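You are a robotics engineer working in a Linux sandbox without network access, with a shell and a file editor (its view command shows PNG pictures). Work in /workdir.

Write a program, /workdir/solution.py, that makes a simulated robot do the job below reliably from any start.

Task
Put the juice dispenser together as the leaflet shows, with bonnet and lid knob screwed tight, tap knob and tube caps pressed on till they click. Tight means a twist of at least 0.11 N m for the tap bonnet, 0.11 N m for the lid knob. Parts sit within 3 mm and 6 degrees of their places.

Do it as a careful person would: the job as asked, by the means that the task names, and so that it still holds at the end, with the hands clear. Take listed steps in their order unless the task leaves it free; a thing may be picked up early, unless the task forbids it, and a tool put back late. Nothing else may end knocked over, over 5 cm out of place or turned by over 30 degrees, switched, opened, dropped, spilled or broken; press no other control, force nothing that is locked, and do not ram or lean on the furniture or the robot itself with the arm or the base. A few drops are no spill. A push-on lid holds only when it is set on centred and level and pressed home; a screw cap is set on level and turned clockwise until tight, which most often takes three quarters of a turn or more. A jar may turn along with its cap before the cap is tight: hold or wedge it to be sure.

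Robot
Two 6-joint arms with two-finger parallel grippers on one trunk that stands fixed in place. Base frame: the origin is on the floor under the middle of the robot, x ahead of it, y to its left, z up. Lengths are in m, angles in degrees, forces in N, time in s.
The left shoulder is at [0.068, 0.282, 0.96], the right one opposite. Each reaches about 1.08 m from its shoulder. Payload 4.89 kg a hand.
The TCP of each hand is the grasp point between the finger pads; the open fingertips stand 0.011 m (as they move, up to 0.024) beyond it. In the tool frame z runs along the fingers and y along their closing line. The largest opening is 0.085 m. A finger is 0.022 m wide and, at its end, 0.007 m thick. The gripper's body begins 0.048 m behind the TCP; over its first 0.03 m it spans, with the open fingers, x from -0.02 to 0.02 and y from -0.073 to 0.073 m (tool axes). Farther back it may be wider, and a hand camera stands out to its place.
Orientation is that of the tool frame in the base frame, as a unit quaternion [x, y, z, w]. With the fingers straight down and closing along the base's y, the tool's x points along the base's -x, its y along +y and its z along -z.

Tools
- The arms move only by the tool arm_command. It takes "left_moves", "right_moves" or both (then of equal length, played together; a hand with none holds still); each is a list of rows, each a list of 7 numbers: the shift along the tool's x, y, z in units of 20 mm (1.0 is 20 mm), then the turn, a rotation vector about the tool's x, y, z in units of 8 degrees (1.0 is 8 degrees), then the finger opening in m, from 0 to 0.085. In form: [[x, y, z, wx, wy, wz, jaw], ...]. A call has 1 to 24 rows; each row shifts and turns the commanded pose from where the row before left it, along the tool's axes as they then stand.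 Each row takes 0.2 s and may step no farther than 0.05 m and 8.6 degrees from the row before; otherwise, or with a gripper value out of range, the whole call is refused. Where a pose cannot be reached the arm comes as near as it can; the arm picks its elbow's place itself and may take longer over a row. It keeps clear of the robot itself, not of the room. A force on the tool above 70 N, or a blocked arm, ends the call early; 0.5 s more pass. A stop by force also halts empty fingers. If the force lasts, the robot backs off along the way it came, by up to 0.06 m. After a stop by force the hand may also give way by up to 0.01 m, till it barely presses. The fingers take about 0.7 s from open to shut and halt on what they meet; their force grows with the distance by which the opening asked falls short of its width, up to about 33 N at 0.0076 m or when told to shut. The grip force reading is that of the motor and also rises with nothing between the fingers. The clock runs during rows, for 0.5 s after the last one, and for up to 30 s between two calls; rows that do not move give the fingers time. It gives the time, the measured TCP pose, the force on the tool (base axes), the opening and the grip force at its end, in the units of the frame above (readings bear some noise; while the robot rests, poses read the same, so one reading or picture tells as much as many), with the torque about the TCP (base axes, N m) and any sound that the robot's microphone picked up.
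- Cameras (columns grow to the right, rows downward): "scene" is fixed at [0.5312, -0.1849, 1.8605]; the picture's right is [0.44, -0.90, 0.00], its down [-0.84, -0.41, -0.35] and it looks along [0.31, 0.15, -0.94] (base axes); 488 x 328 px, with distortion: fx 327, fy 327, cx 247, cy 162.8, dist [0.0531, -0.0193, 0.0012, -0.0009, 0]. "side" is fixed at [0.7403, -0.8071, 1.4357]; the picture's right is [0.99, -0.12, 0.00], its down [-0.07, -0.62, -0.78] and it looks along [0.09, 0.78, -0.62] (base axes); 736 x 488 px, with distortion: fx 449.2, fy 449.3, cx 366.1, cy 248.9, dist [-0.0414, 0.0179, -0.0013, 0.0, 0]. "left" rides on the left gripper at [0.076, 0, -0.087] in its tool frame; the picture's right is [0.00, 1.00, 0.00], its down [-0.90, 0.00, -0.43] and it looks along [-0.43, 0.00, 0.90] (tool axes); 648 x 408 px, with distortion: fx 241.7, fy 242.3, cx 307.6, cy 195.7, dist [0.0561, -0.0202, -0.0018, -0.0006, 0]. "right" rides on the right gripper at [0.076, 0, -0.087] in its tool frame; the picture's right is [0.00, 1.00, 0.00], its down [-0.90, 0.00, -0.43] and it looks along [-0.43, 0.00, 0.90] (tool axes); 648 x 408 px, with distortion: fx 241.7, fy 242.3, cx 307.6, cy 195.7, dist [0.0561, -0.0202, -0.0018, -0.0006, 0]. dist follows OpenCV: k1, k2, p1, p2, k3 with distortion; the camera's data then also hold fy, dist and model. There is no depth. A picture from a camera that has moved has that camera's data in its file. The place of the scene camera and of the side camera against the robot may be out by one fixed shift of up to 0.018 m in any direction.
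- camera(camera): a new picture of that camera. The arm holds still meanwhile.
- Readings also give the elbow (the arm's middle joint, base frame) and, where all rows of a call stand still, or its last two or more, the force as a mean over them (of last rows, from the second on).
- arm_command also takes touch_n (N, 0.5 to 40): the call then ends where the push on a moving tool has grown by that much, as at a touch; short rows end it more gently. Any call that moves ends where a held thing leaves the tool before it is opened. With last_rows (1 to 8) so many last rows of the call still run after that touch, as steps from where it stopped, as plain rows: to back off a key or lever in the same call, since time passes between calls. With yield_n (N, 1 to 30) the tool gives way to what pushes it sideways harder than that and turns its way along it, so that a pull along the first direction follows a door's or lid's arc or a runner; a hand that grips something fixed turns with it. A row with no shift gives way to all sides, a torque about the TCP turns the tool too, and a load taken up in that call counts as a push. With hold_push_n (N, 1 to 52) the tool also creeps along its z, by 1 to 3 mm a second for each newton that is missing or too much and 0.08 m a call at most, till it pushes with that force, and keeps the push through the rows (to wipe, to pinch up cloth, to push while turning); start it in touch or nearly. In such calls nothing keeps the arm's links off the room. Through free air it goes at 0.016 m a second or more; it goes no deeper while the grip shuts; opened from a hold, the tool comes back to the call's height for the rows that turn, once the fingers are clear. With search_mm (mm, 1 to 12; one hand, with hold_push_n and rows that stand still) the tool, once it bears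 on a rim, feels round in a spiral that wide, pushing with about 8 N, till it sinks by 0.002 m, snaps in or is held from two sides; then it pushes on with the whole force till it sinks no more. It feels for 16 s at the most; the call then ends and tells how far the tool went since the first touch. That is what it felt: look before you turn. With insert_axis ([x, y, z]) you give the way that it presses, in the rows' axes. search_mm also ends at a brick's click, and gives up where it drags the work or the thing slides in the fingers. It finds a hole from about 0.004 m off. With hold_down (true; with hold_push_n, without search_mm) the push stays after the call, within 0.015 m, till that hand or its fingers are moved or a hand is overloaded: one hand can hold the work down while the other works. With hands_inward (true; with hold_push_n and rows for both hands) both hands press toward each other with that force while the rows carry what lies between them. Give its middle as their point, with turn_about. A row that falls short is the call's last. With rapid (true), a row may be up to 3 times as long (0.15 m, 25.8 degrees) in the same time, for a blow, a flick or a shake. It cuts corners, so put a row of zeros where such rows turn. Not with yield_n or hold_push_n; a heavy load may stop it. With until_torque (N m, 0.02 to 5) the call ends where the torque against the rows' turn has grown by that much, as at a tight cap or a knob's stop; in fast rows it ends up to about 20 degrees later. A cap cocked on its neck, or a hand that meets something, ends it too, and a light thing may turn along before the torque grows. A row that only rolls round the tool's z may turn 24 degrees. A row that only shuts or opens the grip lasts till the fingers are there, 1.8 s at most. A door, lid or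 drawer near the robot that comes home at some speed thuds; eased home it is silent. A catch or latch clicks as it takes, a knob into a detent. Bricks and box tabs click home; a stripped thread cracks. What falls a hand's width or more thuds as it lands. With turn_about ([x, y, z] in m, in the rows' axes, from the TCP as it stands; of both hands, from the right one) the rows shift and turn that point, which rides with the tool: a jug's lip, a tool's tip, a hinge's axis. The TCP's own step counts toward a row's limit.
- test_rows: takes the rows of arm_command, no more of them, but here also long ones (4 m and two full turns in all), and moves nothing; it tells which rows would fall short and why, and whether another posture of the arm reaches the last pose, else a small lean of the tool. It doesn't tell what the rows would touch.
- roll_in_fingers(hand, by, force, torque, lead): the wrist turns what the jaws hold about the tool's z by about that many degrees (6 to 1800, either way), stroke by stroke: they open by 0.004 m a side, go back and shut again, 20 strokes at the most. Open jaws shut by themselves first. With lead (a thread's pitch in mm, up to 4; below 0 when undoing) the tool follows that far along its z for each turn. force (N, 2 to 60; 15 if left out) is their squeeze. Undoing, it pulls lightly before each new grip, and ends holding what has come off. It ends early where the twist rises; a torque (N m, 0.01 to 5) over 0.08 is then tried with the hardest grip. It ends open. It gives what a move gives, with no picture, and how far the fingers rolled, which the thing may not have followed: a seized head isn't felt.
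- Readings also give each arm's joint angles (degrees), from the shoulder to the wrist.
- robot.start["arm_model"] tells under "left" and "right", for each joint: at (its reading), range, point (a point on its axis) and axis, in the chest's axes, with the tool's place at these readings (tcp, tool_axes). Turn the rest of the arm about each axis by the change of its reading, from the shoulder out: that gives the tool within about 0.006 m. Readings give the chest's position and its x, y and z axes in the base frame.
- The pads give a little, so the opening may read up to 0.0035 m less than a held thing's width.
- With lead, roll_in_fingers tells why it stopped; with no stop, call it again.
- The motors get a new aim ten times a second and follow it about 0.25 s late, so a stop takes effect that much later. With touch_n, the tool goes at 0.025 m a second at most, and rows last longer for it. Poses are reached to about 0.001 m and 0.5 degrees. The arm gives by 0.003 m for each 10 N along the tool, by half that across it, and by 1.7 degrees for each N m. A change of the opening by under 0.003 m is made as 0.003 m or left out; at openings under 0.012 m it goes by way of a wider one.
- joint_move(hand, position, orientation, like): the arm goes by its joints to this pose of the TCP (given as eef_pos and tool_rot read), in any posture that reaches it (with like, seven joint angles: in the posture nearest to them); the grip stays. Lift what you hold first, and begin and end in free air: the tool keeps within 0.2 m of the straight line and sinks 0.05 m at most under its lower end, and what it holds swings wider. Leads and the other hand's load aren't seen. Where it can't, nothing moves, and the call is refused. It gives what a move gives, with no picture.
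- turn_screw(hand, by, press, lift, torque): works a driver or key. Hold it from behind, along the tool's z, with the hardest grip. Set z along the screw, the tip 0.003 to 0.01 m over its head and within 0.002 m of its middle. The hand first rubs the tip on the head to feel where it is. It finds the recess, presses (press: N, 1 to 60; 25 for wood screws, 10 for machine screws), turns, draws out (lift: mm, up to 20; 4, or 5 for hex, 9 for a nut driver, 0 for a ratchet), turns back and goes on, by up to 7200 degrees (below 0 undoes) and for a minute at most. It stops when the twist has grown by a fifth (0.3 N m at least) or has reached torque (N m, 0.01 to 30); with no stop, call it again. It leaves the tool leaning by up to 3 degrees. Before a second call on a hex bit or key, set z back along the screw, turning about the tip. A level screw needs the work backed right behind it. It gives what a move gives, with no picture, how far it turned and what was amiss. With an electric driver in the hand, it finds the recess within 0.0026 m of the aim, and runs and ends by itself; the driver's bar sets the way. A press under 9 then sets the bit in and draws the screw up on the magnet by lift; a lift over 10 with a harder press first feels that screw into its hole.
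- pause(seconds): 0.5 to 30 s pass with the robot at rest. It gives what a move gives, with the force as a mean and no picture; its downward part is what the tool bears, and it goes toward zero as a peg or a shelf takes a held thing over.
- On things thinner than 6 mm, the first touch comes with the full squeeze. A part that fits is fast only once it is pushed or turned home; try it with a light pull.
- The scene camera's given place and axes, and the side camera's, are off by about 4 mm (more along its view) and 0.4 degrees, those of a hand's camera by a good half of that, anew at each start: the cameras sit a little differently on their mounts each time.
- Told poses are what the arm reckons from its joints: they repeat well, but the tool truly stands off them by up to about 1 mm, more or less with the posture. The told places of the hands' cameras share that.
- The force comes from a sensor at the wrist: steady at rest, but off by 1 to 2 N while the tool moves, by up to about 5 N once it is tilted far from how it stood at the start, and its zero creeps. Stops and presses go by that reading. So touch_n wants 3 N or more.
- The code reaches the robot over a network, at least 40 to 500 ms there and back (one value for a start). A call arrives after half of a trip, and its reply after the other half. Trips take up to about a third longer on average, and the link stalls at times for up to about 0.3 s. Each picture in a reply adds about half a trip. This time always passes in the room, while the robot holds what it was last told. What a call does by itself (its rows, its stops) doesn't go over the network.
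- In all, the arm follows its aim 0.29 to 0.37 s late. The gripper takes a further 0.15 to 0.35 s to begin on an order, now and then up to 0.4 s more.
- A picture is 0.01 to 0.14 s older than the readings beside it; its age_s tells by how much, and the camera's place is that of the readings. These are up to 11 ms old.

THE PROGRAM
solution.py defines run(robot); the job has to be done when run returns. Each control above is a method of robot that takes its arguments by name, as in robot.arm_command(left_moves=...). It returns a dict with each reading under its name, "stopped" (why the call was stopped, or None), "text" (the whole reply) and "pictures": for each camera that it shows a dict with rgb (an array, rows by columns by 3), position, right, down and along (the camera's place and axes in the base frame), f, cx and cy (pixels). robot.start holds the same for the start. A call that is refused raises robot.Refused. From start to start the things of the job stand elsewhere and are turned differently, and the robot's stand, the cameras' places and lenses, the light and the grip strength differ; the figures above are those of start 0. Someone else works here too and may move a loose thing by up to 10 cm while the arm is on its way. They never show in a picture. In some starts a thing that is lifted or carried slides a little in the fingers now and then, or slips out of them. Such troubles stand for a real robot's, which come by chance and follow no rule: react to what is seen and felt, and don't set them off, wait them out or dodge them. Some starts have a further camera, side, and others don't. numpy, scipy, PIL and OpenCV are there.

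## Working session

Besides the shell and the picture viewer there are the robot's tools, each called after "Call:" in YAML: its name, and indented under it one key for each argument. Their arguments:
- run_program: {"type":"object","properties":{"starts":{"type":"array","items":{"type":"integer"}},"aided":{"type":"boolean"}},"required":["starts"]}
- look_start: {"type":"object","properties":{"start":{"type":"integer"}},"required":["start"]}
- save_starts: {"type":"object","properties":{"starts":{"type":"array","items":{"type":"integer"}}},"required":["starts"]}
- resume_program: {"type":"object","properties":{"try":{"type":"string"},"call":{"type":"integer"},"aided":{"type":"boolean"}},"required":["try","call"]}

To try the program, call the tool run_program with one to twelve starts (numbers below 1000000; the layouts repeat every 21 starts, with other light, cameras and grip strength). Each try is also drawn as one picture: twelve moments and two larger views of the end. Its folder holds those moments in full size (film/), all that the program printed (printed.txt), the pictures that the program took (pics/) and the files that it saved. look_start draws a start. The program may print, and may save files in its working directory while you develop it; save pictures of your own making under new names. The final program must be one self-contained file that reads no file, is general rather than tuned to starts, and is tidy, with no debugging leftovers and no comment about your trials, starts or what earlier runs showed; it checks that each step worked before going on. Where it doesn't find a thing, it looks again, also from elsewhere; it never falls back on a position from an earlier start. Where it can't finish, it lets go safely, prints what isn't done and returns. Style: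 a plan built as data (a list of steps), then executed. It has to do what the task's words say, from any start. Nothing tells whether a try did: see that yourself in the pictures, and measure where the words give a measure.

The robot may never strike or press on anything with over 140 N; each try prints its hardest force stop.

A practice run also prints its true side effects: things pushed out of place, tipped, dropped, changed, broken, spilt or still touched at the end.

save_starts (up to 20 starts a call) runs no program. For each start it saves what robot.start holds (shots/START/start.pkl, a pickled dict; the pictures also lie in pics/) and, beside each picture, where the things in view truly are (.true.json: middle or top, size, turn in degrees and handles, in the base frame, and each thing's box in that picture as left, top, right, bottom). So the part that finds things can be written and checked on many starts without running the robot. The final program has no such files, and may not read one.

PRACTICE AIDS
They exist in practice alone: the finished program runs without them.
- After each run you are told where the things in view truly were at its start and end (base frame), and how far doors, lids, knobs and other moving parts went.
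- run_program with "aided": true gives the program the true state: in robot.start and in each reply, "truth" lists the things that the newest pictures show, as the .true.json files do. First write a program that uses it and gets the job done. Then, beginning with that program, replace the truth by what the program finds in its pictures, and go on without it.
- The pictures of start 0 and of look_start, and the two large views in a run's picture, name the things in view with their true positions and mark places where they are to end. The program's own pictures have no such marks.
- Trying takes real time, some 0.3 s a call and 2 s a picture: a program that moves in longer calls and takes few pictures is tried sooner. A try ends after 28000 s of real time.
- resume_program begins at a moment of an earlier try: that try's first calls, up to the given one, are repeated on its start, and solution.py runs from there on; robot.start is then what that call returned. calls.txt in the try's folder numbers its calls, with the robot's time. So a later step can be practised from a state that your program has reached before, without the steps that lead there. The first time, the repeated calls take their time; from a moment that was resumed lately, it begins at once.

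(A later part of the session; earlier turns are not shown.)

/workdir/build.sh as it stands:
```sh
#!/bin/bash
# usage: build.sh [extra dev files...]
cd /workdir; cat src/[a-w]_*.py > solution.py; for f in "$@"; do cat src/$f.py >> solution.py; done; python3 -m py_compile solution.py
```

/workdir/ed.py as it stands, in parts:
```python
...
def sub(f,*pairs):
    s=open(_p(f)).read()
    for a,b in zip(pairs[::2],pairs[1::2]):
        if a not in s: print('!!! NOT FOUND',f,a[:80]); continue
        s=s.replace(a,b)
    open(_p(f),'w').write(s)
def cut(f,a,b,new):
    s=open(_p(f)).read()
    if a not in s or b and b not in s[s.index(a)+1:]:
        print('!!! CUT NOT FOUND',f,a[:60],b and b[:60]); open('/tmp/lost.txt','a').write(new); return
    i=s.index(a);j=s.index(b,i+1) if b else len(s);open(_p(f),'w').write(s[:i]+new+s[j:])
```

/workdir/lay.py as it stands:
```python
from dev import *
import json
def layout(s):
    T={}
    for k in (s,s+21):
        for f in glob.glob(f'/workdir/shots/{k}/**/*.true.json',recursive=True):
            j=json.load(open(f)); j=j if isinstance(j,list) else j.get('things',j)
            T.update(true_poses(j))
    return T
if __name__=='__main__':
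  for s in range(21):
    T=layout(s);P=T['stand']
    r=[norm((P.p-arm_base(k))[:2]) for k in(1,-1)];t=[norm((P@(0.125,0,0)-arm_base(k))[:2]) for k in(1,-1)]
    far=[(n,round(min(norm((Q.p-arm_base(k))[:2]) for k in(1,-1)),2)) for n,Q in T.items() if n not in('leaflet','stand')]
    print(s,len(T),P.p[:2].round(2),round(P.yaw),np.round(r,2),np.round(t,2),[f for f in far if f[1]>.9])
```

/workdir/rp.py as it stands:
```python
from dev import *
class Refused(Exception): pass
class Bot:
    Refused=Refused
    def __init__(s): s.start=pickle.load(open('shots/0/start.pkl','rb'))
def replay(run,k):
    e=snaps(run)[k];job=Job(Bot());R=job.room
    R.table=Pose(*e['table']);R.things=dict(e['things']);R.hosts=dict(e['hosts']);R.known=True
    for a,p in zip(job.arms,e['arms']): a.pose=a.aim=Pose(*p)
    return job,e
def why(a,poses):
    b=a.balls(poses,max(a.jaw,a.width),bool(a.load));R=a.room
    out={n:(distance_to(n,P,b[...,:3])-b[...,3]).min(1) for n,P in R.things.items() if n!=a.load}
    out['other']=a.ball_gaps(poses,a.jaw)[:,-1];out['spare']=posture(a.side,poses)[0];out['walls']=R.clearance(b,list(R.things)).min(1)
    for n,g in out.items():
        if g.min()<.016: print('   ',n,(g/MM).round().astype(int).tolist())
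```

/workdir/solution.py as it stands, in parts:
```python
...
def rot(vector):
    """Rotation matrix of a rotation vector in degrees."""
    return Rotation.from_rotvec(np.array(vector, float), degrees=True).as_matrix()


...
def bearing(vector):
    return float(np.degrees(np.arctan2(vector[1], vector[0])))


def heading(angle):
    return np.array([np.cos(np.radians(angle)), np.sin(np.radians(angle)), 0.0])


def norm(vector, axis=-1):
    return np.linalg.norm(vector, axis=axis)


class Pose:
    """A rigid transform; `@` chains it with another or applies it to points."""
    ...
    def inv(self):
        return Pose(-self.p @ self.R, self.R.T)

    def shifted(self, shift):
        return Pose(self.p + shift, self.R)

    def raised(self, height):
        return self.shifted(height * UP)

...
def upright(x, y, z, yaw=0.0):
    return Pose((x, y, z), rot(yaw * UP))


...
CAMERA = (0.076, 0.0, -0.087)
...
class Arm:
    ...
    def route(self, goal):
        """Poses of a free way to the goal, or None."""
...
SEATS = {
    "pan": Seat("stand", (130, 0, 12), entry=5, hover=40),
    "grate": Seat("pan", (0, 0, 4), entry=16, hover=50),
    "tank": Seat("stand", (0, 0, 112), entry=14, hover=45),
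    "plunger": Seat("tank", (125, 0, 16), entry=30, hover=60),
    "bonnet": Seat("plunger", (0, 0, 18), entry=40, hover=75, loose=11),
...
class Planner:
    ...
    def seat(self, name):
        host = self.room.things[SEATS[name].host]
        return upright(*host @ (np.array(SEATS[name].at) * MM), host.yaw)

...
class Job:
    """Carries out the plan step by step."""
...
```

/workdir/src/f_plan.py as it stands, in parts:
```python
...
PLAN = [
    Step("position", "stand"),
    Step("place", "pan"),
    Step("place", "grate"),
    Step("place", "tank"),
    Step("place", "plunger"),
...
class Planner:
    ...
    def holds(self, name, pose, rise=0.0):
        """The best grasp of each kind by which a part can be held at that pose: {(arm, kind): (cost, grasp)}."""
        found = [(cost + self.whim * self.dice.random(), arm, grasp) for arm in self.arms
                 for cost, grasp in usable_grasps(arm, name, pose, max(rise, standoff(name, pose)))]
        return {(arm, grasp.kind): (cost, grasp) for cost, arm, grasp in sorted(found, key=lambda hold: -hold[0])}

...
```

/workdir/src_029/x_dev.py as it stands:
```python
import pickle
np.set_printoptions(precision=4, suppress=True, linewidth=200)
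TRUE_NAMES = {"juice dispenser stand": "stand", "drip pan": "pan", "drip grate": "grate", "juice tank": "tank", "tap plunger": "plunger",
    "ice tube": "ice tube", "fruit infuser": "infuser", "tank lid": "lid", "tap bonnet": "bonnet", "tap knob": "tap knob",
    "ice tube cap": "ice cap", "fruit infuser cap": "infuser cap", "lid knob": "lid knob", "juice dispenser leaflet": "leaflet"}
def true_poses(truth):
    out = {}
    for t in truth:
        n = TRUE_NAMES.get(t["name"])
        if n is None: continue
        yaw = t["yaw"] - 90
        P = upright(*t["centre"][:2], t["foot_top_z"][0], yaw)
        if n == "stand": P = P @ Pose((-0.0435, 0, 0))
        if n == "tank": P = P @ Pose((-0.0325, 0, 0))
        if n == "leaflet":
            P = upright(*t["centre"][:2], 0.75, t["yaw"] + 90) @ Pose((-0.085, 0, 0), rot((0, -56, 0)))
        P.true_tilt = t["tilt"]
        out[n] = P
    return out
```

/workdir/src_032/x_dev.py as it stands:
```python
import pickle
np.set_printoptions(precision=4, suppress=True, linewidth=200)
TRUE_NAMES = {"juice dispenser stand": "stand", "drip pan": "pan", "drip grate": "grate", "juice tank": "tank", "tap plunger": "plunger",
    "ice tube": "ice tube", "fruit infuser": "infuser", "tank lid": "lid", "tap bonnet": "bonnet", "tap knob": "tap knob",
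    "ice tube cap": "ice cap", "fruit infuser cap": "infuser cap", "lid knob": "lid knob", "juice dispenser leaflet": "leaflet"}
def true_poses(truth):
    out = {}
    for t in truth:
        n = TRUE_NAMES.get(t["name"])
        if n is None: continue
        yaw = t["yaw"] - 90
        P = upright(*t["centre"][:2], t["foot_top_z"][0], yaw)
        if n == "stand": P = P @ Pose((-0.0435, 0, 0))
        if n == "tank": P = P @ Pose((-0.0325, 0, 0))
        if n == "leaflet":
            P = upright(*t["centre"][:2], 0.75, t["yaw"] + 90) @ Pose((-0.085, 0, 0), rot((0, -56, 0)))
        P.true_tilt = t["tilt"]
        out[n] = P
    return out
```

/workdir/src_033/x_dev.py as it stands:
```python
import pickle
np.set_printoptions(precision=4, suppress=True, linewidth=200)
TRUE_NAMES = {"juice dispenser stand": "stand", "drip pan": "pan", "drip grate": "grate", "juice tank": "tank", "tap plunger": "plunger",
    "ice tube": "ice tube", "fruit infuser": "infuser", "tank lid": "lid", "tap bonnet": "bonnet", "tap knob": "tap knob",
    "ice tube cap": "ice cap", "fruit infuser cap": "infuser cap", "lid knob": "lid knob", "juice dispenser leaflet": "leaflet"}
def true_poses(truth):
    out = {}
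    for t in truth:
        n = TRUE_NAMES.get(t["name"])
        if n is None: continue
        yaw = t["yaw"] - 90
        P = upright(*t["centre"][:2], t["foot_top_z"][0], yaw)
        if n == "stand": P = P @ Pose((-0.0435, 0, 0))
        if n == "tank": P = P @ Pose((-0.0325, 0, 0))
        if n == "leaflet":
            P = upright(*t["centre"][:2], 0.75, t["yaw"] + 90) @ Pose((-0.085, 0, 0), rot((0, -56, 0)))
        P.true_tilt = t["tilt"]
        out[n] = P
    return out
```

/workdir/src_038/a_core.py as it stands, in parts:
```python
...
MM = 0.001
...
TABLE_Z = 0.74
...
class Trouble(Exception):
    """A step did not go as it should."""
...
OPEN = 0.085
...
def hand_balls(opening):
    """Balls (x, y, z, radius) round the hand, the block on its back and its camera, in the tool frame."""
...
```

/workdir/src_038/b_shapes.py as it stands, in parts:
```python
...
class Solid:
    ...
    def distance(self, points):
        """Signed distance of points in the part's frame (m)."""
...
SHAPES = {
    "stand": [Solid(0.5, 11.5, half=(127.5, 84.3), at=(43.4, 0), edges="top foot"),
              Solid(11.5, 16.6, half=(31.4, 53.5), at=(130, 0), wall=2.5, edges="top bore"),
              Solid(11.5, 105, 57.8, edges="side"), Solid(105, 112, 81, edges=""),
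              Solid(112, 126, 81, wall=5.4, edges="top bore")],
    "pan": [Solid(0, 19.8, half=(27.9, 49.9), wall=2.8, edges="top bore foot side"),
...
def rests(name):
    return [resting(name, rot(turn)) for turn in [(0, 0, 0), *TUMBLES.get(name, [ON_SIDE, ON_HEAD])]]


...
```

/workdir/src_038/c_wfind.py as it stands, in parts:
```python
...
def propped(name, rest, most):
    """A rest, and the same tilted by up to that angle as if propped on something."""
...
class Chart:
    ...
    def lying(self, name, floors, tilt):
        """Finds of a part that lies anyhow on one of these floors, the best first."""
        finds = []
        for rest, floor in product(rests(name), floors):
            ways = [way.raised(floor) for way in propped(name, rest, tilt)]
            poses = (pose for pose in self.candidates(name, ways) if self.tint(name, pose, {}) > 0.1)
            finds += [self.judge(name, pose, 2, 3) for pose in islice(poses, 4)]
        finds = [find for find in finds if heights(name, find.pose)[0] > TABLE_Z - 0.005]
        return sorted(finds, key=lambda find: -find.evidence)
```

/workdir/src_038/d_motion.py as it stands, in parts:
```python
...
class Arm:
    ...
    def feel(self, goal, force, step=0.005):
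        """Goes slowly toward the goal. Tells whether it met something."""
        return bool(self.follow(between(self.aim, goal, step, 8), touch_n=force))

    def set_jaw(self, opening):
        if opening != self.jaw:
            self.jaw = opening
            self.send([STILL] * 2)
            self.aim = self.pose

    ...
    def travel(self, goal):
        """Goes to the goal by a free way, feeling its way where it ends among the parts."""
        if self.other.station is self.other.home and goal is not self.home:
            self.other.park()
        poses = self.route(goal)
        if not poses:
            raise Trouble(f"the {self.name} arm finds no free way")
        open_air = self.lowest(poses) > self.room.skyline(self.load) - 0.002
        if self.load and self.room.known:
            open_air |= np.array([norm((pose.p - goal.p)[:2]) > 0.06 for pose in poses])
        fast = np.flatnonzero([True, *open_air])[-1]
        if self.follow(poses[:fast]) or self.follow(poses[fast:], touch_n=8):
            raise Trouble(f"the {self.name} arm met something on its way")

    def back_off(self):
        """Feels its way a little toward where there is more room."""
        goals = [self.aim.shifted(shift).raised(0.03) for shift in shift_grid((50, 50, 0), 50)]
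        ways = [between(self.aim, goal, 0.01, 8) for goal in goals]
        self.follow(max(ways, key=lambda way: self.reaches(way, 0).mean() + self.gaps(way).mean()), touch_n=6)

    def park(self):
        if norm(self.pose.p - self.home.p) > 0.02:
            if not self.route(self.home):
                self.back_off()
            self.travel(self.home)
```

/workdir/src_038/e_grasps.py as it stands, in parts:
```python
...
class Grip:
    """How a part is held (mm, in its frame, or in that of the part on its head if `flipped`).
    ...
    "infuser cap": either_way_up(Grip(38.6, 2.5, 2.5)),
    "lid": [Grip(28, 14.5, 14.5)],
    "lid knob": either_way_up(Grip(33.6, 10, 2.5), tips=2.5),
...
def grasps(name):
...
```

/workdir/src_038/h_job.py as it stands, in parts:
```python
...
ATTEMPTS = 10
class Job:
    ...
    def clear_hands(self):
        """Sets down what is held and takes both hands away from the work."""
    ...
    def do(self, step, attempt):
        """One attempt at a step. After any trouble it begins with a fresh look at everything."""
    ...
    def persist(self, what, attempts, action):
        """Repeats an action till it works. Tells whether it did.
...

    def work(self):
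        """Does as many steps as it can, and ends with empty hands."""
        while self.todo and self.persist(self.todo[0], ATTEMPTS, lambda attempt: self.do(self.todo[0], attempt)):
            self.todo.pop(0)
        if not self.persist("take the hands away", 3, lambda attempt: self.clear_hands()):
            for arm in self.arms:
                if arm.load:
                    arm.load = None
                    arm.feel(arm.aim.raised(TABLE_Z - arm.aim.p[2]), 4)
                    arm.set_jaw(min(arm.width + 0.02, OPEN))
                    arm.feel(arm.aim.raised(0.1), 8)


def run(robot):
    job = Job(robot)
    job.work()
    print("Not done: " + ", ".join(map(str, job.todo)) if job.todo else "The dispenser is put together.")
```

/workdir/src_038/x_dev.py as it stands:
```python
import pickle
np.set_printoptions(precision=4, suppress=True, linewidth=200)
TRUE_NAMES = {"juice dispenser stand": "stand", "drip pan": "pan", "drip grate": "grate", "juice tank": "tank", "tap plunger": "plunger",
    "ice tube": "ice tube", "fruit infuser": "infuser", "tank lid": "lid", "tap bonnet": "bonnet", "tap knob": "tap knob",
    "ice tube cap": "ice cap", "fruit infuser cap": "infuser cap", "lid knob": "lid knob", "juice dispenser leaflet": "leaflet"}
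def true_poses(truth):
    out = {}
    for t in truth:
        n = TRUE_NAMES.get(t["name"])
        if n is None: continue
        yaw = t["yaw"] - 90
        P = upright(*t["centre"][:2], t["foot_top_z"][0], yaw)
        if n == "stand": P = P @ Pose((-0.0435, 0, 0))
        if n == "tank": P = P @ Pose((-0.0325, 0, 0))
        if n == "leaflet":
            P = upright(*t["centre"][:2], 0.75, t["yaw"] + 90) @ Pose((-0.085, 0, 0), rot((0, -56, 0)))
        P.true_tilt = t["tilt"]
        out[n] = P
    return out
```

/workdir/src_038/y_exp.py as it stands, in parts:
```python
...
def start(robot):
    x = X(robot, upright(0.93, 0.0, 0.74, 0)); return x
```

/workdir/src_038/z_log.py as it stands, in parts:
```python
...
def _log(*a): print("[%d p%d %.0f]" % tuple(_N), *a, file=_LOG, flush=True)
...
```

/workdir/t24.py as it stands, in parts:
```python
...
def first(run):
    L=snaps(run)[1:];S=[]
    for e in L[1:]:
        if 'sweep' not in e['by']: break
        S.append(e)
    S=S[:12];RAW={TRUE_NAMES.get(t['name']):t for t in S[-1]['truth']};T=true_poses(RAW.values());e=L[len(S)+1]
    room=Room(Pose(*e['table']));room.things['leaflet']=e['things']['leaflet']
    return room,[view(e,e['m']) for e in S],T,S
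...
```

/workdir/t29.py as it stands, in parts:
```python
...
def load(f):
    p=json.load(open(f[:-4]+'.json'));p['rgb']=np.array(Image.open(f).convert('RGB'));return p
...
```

```bash
cd /workdir && cat src/z_log.py; cat runs/039_start171/pics/773_left.json; echo; cat mock.py | head -80
```

```text
import time, builtins, traceback
_T = {}; _RAW = {}; _LOG = open("log.txt", "w"); _SNAP = []; _N = [0, 0, 0.0]
def _log(*a): print("[%d p%d %.0f]" % tuple(_N), *a, file=_LOG, flush=True)
def _upd(o):
    for t in o.get("truth", []): _RAW[TRUE_NAMES.get(t["name"])] = t
    _T.update(true_poses(o.get("truth", [])))
def _err(n, P):
    if n not in _T: return "at %s tilt %.1f" % (P.p.round(4), P.tilt)
    t = _RAW[n]; c = P @ ({"stand": .0435, "tank": .0325}.get(n, 0), 0, {"lid knob": .0145}.get(n, middle(n)[2]))
    return "err %s%s tilt %.1f/%s" % (((c - t["centre"]) / MM).round(1), "" if is_round(n) else " yaw %.1f" % wrap(P.yaw - _T[n].yaw, 180), P.tilt, t["tilt"])
_HOOK = []
class _Bot:
    def __init__(s, r): s.r = r; s.start = r.start; s.Refused = r.Refused; _upd(r.start)
    def __getattr__(s, k):
        def f(**kw):
            if _N[2] > _LIMIT: raise RuntimeError("too long")
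            for h in _HOOK: kw = h(s.r, k, kw)
            t0 = time.time(); o = getattr(s.r, k)(**kw); _upd(o); _N[0] += 1; _N[1] += k == "camera"; _N[2] = o.get("clock", _N[2]); _TM[k == "camera"] += time.time() - t0
            if k == "camera":
                p = dict(o["pictures"][kw["camera"]]); p["rgb"] = cv2.imencode(".jpg", p["rgb"], [cv2.IMWRITE_JPEG_QUALITY, 99, cv2.IMWRITE_JPEG_SAMPLING_FACTOR, cv2.IMWRITE_JPEG_SAMPLING_FACTOR_444])[1]
                a = {a.name: a for a in _JOB[0].arms}.get(kw["camera"]); R = _JOB[0].room
                _SNAP.append(dict(cam=kw["camera"], pic=p, truth=list(_RAW.values()), tool=a and (a.pose.p, a.pose.R), width=a and a.width, tag=str(_JOB[0].todo[0]),
                    things={n: (P.p, P.R) for n, P in R.things.items()}, hosts=dict(R.hosts), table=R.table and (R.table.p, R.table.R), load=a and a.load, mount=a and a.mount and (a.mount.p, a.mount.R),
                    arms=[(b.pose.p, b.pose.R) for b in _JOB[0].arms], by=[f.name for f in traceback.extract_stack()[-7:-1]]))
            for l in o["text"].split("\n"):
                if l.startswith("heard") or "short" in l and not l.startswith("truth"): _log("    TEXT", l[:200])
            if o.get("stopped") and "as much as was asked" not in o["stopped"] and "torque grew" not in o["stopped"]: _log("    STOP", o["stopped"][:80])
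            return o
        return f
_JOB = []; _TM = [0, 0]; _LIMIT = 3000
def _wrap(cls, name, say):
    f = getattr(cls, name)
    def g(s, *a, **k):
        try: r = f(s, *a, **k)
        except Trouble as e:
            if not getattr(e, "seen", 0):
                e.seen = 1; n = _JOB[0].todo and _JOB[0].todo[0].part; t = n and _RAW.get(n)
                _log("TROUBLE in", name, e, "support %.2f" % _SUP[0], t and (t["centre"], t["tilt"]))
            raise
        m = say(s, r, *a)
        if m: _log(m)
        return r
    setattr(cls, name, g)
_SUP = [0]; _fo = refit
def refit(*a):
    r = _fo(*a); _SUP[0] = r[1]; return r
def _rel(n):
    if n not in _T or n not in SEATS: return ""
    h = SEATS[n].host; Q = _T[h].inv() @ _T[n]
    return "true off %s yaw %.0f tilt %s" % ((Q.p / MM - SEATS[n].at).round(1), 0 if is_round(n) else wrap(Q.yaw, 180), _RAW[n]["tilt"])
_PECK = []; _LIKE = []
_wrap(Job, "__init__", lambda s, r, *a: _JOB.append(s))
_wrap(Eyes, "spot", lambda s, r, v, n, *a: "    spot %s %.2f moved %.1f %s" % (n, _SUP[0], r / MM, _err(n, s.room.things[n])))
_wrap(Eyes, "spot_load", lambda s, r, a, v: "    load %s %.2f slide %.1f turn %.1f %s" % (a.load, _SUP[0], r[0] / MM, r[1], _err(a.load, s.room.things[a.load])))
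_wrap(Job, "pick", lambda s, r, n, c: "  picked %s %s lean %.0f cost %.0f goal %s %.0f" % (n, c.arm.name, c.put.lean, c.cost, c.goal.p.round(3), c.goal.tilt))
_wrap(Eyes, "survey", lambda s, r, *a: "SURVEY " + "; ".join("%s %s" % (n, _err(n, P)) for n, P in s.room.things.items() if n != "leaflet" and n in _T and norm(P.p - _T[n].p) > .003))
_wrap(Chart, "standing", lambda s, r, n: "    standing %s %.2f %s" % (n, r.merit, _err(n, r.pose)) if r.merit < 0.58 or s.known else None)
_wrap(Chart, "lying", lambda s, r, n, *a: "    lying %s: %s" % (n, " | ".join("m%.2f e%.0f %s" % (f.merit, f.evidence, _err(n, f.pose)) for f in r[:3])))
_wrap(Eyes, "inspect", lambda s, r, n, g: "  INSPECT %s at %s: m%.2f e%.0f %s" % (n, g.p.round(3), r.merit, r.evidence, _err(n, r.pose)))
_wrap(View, "likeness", lambda s, r, *a: r is not None and _LIKE.append((a[1].mean(0).round(2).tobytes(), r)))
def _like(s):
    d = {}
    for k, r in _LIKE: d[k] = max(d.get(k, -1), r)
    del _LIKE[:]; names = {(P @ hull(n)).mean(0).round(2).tobytes(): n for n, P in s.room.things.items()}
    return "    watch %s%d %s" % ("" if s.room.known else "UNKNOWN ", len(d), ["%s %.2f" % (names.get(k), r) for k, r in sorted(d.items(), key=lambda x: x[1])[:2]])
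_wrap(Eyes, "watch", lambda s, r: _like(s))
_wrap(Arm, "feel", lambda s, r, g, f, *a: _PECK.append("%.1f%s" % ((s.pose.p - g.p)[2] / MM, "!" * r)) if f == 3 and a[0] != .0015 else None)
_wrap(Job, "insert", lambda s, r, a, o: "  PECKS %s %s %d %s" % (a.load, r, len(_PECK) - r, " ".join(_PECK.pop(0) for _ in list(_PECK))))
_seated = Eyes.seated
def _seated2(s, n, *a):
    P, H = s.room.things[n], s.planner.seat(n); r = _seated(s, n, *a)
    if norm(P.p - H.p) < .05: _log("    seat", n, r, ((H.inv() @ P).p / MM).round(1), "tilt %.1f proud %.1f" % (P.tilt, (heights(n, P)[1] - heights(n, H)[1]) / MM))
    return r
Eyes.seated = _seated2
for _a in ("clear_hands", "take", "put_down", "set_aside", "do"): _wrap(Job, _a, lambda *a: None)
_wrap(Planner, "site", lambda s, r, st: "  site %s %s" % ((r[0][-1].p - r[0][0].p).round(2), r[1]))
_wrap(Arm, "send", lambda s, r, rows: "      f %s tq %.2f z %.4f %s" % (s.force.round(1), s.torque[2], s.pose.p[2], r and r[:20]) if s.jaw == 0 and _JOB[0].todo and not s.load and (norm(s.force) > 2.5 or r) else None)
for _a in ("position", "place", "screw", "press", "centre"): _wrap(Job, _a, lambda s, r, st: "DONE %s %s" % (st, _rel(st.part)))
_persist = Job.persist
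def _skipping(s, st, attempts, action):
    if not _T or isinstance(st, str): return _persist(s, st, attempts, action)
    if _persist(s, st, 4, action): return True
    _log("SKIPPED", st, _RAW[st.part])
    if st.part in ("stand", "tank"): return False
    if st.action == "place":
        gone = [st.part] + [n for n in SEATS if SEATS[n].host == st.part]
        s.todo[1:] = [x for x in s.todo if x.part not in gone]; (SMALL_PARTS if st.part in SMALL_PARTS else BIG_PARTS).remove(st.part); s.room.things[st.part] = _T[st.part]
    return True
Job.persist = _skipping
_run = run
def run(robot):
    t = time.time()
    try: _run(_Bot(robot))
    except Exception: _log("CRASH", traceback.format_exc())
    for n in SEATS:
        if _T: _log("END", n, _rel(n))
    _log("FINISHED", len(_JOB[0].todo), "left; real %.0f s" % (time.time() - t), np.round(_TM))
    pickle.dump(_SNAP, open("snap.pkl", "wb"))
{"position": [0.8256, -0.0912, 0.8758], "right": [-0.8358, -0.5482, -0.0313], "down": [-0.4275, 0.6139, 0.6637], "along": [-0.3446, 0.568, -0.7474], "f": 241.7, "cx": 307.6, "cy": 195.7, "fy": 242.3, "dist": [0.0561, -0.0202, -0.0018, -0.0006, 0], "model": "radial", "age_s": 0.016}
from lay import *
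import multiprocessing as mp, traceback
TB=pickle.load(open('v/tables.pkl','rb'))
class Refused(Exception): pass
class Bot:
    Refused=Refused
    def __init__(s,k): s.start=pickle.load(open(f'shots/{k}/start.pkl','rb'))
def send(s,rows,**o):
    for r in rows:
        assert norm(np.array(r[:3]))*.02<=.05 and norm(np.array(r[3:]))*8<=8.6,r
        s.aim=s.aim@Pose(0.02*np.array(r[:3]),rot(8*np.array(r[3:])))
        if posture(s.side,[s.aim])[0][0]<-0.001: OUT.append('SHORT')
        TIME[0]+=max(.2,norm(np.array(r[:3]))*.8*('touch_n' in o))
    assert len(rows)<=24;TIME[0]+=.8
    s.pose=s.aim;s.stopped='t' if 'until_torque' in o else None;s.torque=np.array([0,0,1.0*('hold_push_n' in o)])
    if rows[0]==(0,0,0.1,0,0,0): s.clicked=True
    if s.load: s.room.things[s.load]=s.pose@s.in_hand
    s.width=s.jaw or (CUR[0]*MM if s is CUR[1] else 0)
    return s.stopped
def feel(s,goal,force,step=.005):
    s.follow(between(s.aim,goal.raised(.006) if step==.0015 else goal,step,8),touch_n=1);return force==4 and not s.load and not s.jaw
Arm.send=send;Arm.feel=feel;Arm.look=Arm.picture=lambda s:None
Eyes.spot=Eyes.locate=Eyes.watch=lambda *a:0
Eyes.spot_load=lambda *a:(0,0)
def check_seat(s,a,n,screwed=False): s.room.things[n]=s.planner.seat(n);s.seated(n);return s.room.things[n].p
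Eyes.check_seat=check_seat
def inspect(s,n,g): OUT.append('v%d'%len(s.close_views(n)));return Find(g,1,1)
Eyes.inspect=inspect
CUR=[0,None];OUT=[];TIME=[0]
t0=Job.take;s0=Job.screw;p0=Job.pick;si=Planner.site;pr=Planner.pressing
def take(s,a,n,g): CUR[:]=g.grip.width,a;return t0(s,a,n,g)
def screw(s,st): k=s.planner.stroke(st.part);CUR[:]=GRIPS[st.part][0].width,k[0];OUT.append('scr%d'%k[2]);return s0(s,st)
def pick(s,n,c): OUT.append('%s%s:%s%.0f/%d%s'%('' if c.goal.p[2]>.745 and c.goal.tilt<1 else '*',n[:1]+n[-3:],c.arm.name[0].upper(),c.cost,c.put.lean,'[%.0f>%.0f]'%(s.room.things[n].tilt,c.goal.tilt) if s.room.things[n].tilt>1 else ''));return p0(s,n,c)
def site(s,st): w,m=si(s,st);OUT.append('site%s%s'%((w[-1].p-w[0].p)[:2].round(2),m)) if len(w)>1 or m else 0;return w,m
Job.take=take;Job.screw=screw;Job.pick=pick;Planner.site=site
if os.environ.get('WHY'):
    for nm in('holds','stroke','pressing'):
        def w(s,*a,f=getattr(Planner,nm),nm=nm):
            r=f(s,*a)
            if not r: OUT.append('no-%s(%s@%s)'%(nm,a[0],s.room.things['stand'].p[:2].round(2)))
            return r
        setattr(Planner,nm,w)
tr0=Arm.travel
def travel(s,goal):
    try: tr0(s,goal)
    except Trouble:
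        pickle.dump(dict(things={n:(p.p,p.R) for n,p in s.room.things.items()},table=(s.room.table.p,s.room.table.R),arm=s.name,arms=[(a.aim.p,a.aim.R) for a in (s,s.other)],goal=(goal.p,goal.R),jaw=s.jaw,width=s.width,load=s.load,in_hand=s.load and (s.in_hand.p,s.in_hand.R)),open('v/noway%d.pkl'%(time.time()%10000),'wb'));raise
Arm.travel=travel
def mixed(k):
    rng=np.random.default_rng(k)
    while True:
        job,_=setup(int(rng.integers(21)));T=job.room.things;tb=job.room.table
        new=upright(rng.uniform(-.98,-.91),rng.normal(0,.07),-TABLE_Z,rng.uniform(-15,15)).inv();G=new@tb.inv();job.room.table=new
        for n in T: T[n]=G@T[n]
        left=[n for n in SMALL_PARTS if n not in('pan','grate','lid knob')]
        T.update(zip(left,[T[n] for n in rng.permutation(left)]))
        for n in BIG_PARTS+SMALL_PARTS:
            for _ in range(20):
                P=T[n].shifted((*rng.uniform(-.025,.025,2),0)).turned(rng.uniform(-1,1)*(8 if n=='stand' else 30 if n=='tank' else 180));b=balls_round(n,P)
                if job.room.clearance(b,('table',n)).min()>.02 and job.room.over_table(b[:,:3],.01): T[n]=P;break
        if max(min(norm(P@middle(n)-(0.068,.282*s,.96)) for s in (1,-1)) for n,P in T.items() if n!='leaflet')<1.07: return job,rng
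def setup(k):
    if k>=100: return mixed(k)
    job=Job(Bot(k%21));T=layout(k%21);tb=Pose(*TB[k%21])
    T.setdefault('leaflet',Pose(*pickle.load(open('v/leaflets.pkl','rb'))[k%21]))
    job.room.table=tb;job.room.things=T;job.room.known=True
    rng=np.random.default_rng(k)
    if k>=21:
        G=upright(*tb.p)@upright(*rng.uniform(-.03,.03,2),0,rng.uniform(-5,5))@upright(*tb.p).inv();job.room.table=G@tb
        for n in T: T[n]=G@T[n]
    for n in BIG_PARTS+SMALL_PARTS:
        if n not in T: T[n]=T['stand'];T[n]=next(chain.from_iterable(job.planner.free_places(n,[Pose()])))
        for _ in range(20*(k>=21)):
            P=T[n].shifted((*rng.uniform(-.06,.06,2),0)).turned(rng.uniform(-1,1)*(25 if n=='stand' else 180));b=balls_round(n,P)
            if job.room.clearance(b,('table',n)).min()>.025 and job.room.over_table(b[:,:3],.02): T[n]=P;break
    return job,rng
def tumble(job,n,rng):
    R=job.room
    for _ in range(50*(len(rests(n))>1)):
        at=R.things[n].p+rng.uniform(0,1)*(R.things['stand'].p-R.things[n].p)+(*rng.normal(0,.04,2),0)
```

```bash
cd /workdir && cp solution.py solution_038.py && cat > t33.py <<'E'
from rp import *
from lay import layout
import json
TB=pickle.load(open('v/tables.pkl','rb'))
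job=Job(Bot());R=job.room;R.table=Pose(*TB[3]);R.known=True
R.things['leaflet']=Pose(*pickle.load(open('v/leaflets.pkl','rb'))[3])
R.things['stand']=upright(.756,.118,.74,-72-90)@Pose((-.0435,0,0))
for n in SEATS:
    if n not in('lid','lid knob'): R.things[n]=job.planner.seat(n);R.hosts[n]=SEATS[n].host
R.things['lid knob']=upright(.766,-.252,.74)
c=json.load(open('runs/039_start171/pics/773_left.json'))
C=Pose(c['position'],Rotation.from_matrix(np.array([c['right'],c['down'],c['along']]).T).as_matrix())
M=Pose(CAMERA,Rotation.from_matrix(np.array([[0,1,0],[-.9,0,-.43],[-.43,0,.9]]).T).as_matrix())
L,Rt=job.arms;L.pose=L.aim=C@M.inv();Rt.pose=Rt.aim=Rt.home
print('tool',L.pose.p,180-L.pose.tilt,'stand axis',R.things['stand'].p)
d=R.things['stand'].p-(.771,-.002,.74);print('lid to axis',norm(d),'radii',.0766+.081)
lid=Pose((.771,-.002,.748+.025),rot(5*heading(bearing(d)-90)))
L.load='lid';L.jaw=0;L.width=.027;L.in_hand=L.pose.inv()@lid;R.things['lid']=lid
ups=[L.aim.raised(h) for h in np.arange(0,.2,.02)];why(L,ups)
goal=(upright(*job.planner.seat('lid').p)@L.in_hand.inv()).raised(.055)
print('route',bool(L.route(goal)))
L.pose=L.aim=L.aim.shifted(-.05*d/norm(d));print('route after 5 cm sideways',bool(L.route(goal)))
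E
python3 t33.py
```

```text
tool [ 0.774  -0.0089  0.8133] 16.162902849088738 stand axis [0.7974 0.1314 0.74  ]
lid to axis 0.13602300786083682 radii 0.15760000000000002
    stand [3, 3, 3, -7, -6, 12, 32, 52, 72, 92]
    pan [12, 26, 45, 65, 85, 105, 124, 144, 164, 184]
    grate [14, 22, 36, 53, 72, 91, 111, 131, 151, 170]
    tank [28, 37, 20, 1, -3, -3, -3, -3, -3, -3]
    infuser [44, 47, 30, 17, 15, 15, 15, 15, 15, 15]
    infuser cap [38, 58, 66, 61, 59, 58, 48, 30, 14, 11]
    spare [26, 23, 20, 16, 12, 7, 1, -4, -11, -17]
route False
route after 5 cm sideways False
```

```bash
cd /workdir && cat ed.py
python3 - <<'E'
from dev import *
for g in grasps('lid'):
    if g.kind in seen if 'seen' in dir() else False: continue
    seen=(seen if 'seen' in dir() else set())|{g.kind}
    out=[]
    for w in (.028,.044):
        b=hand_balls(w);out.append((SHAPES['lid'][0].distance(g.pose@b[:,:3])-b[:,3]).min()/MM)
    print(g.lean,np.round(out,1),end=' | ')
E
```

```text
def _p(f): return '/workdir/src/'+f+('' if f.endswith('.py') else '.py')
def sub(f,*pairs):
    s=open(_p(f)).read()
    for a,b in zip(pairs[::2],pairs[1::2]):
        if a not in s: print('!!! NOT FOUND',f,a[:80]); continue
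        s=s.replace(a,b)
    open(_p(f),'w').write(s)
def cut(f,a,b,new):
    s=open(_p(f)).read()
    if a not in s or b and b not in s[s.index(a)+1:]:
        print('!!! CUT NOT FOUND',f,a[:60],b and b[:60]); open('/tmp/lost.txt','a').write(new); return
    i=s.index(a);j=s.index(b,i+1) if b else len(s);open(_p(f),'w').write(s[:i]+new+s[j:])
0 [3.  4.8] | -10 [3.5 5.3] | 10 [3.5 5.3] | -20 [4.  5.6] | 20 [4.  5.6] | -30 [4.2 5.7] | 30 [4.2 5.7] | -40 [4.3 5.7] | 40 [4.3 5.7] | -50 [4.3 5.4] | 50 [4.3 5.4] | -60 [4.  4.9] | 60 [4.  4.9] | -70 [3.7 4.3] | 70 [3.7 4.3] | -80 [1.7 2. ] | 80 [1.7 2. ] | -90 [-6. -6.] | 90 [-6. -6.] | 
```

```bash
cd /workdir && python3 - <<'E'
from ed import *
sub('e_grasps','"lid": [Grip(28, 14.5, 14.5)]','"lid": [Grip(28, 14.5, 14.5, lean=70)]')
sub('d_motion','''        poses = self.route(goal)
        if not poses:
            raise Trouble(f"the {self.name} arm finds no free way")
''','''        poses = self.route(goal)
        if not poses:
            self.back_off()
            poses = self.route(goal)
        if not poses:
            raise Trouble(f"the {self.name} arm finds no free way")
''','''            if not self.route(self.home):
                self.back_off()
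            self.travel(self.home)''','''            self.travel(self.home)''',
'"""Feels its way a little toward where there is more room."""','"""Feels its way a little toward where there is more room, as out from under an overhang."""')
sub('c_wfind','''        """Finds of a part that lies anyhow on one of these floors, the best first."""
        finds = []
        for rest, floor in product(rests(name), floors):
            ways = [way.raised(floor) for way in propped(name, rest, tilt)]''','''        """Finds of a part that lies anyhow on one of these floors, the best first. The lid may lean on its edge."""
        finds = []
        for rest, floor in product(rests(name), floors):
            ways = [way.raised(floor) for way in propped(name, rest, 85 if name == "lid" else tilt)]''')
cut('h_job','    def work(self):','\n\ndef run(robot)','''    def withdraw(self, attempt):
        """Takes the hands away for good. A load that finds no place is in the end set down right where it is."""
        for arm in self.arms:
            if arm.load and attempt > 2:
                arm.load = None
                arm.feel(arm.aim.raised(TABLE_Z - arm.aim.p[2]), 4)
                arm.set_jaw(min(arm.width + 0.02, OPEN))
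                arm.feel(arm.aim.raised(0.05), 8)
        self.clear_hands()

    def work(self):
        """Does as many steps as it can, and ends with empty hands."""
        while self.todo and self.persist(self.todo[0], ATTEMPTS, lambda attempt: self.do(self.todo[0], attempt)):
            self.todo.pop(0)
        self.persist("take the hands away", 5, self.withdraw)
''')
E
cat > src/y_lid.py <<'E'


# practice only: open the fingers while the lid nears the tank, to rehearse the recovery
_LIMIT = 5000; _DROPS = []
PLAN[:] = [s for s in PLAN if s.part in ("stand", "tank", "lid")]
def _dropper(r, k, kw):
    if not _JOB or k != "arm_command": return kw
    if not _DROPS:
        rng = np.random.default_rng(int(abs(_JOB[0].arms[0].first.p[0]) * 1e6) + int(r.start["pictures"]["scene"]["f"] * 10))
        _DROPS.extend([-1, rng.uniform(0.03, 0.14), rng.uniform(0.09, 0.17)])
    for a in _JOB[0].arms:
        rows = kw.get(a.name + "_moves")
        if rows and a.load == "lid" and "tank" in a.room.hosts and len(rows) > 2:
            P = a.aim
            for j, x in enumerate(rows[:18]):
                P = P @ Pose(0.02 * np.array(x[:3]), rot(8 * np.array(x[3:6])))
                if P.p[2] > 0.95 and norm((P.p - a.room.things["tank"].p)[:2]) < _DROPS[-1]:
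                    _log("FORCED", _DROPS.pop(), P.p.round(3)); w = a.width + 0.012
                    return {a.name + "_moves": rows[:j] + [[*x[:6], w] for x in rows[j:j + 1]] + [[0] * 6 + [w]] * 3 + [[0] * 7] * 3}
    return kw
_HOOK.append(_dropper)
Job.persist = lambda s, st, n, action: _persist(s, st, min(n, 7), action)
E
./build.sh x_dev z_log y_lid && cat lg.sh
```

```text
#!/bin/bash
for s in "$@"; do echo "== $s"; grep -E "FORCED|TROUBLE|SKIPPED|CRASH|INSPECT|SURVEY .+|PECKS .* (False|[0-9][0-9] )" runs/$s/log.txt | cut -c1-${W:-210}; done
```

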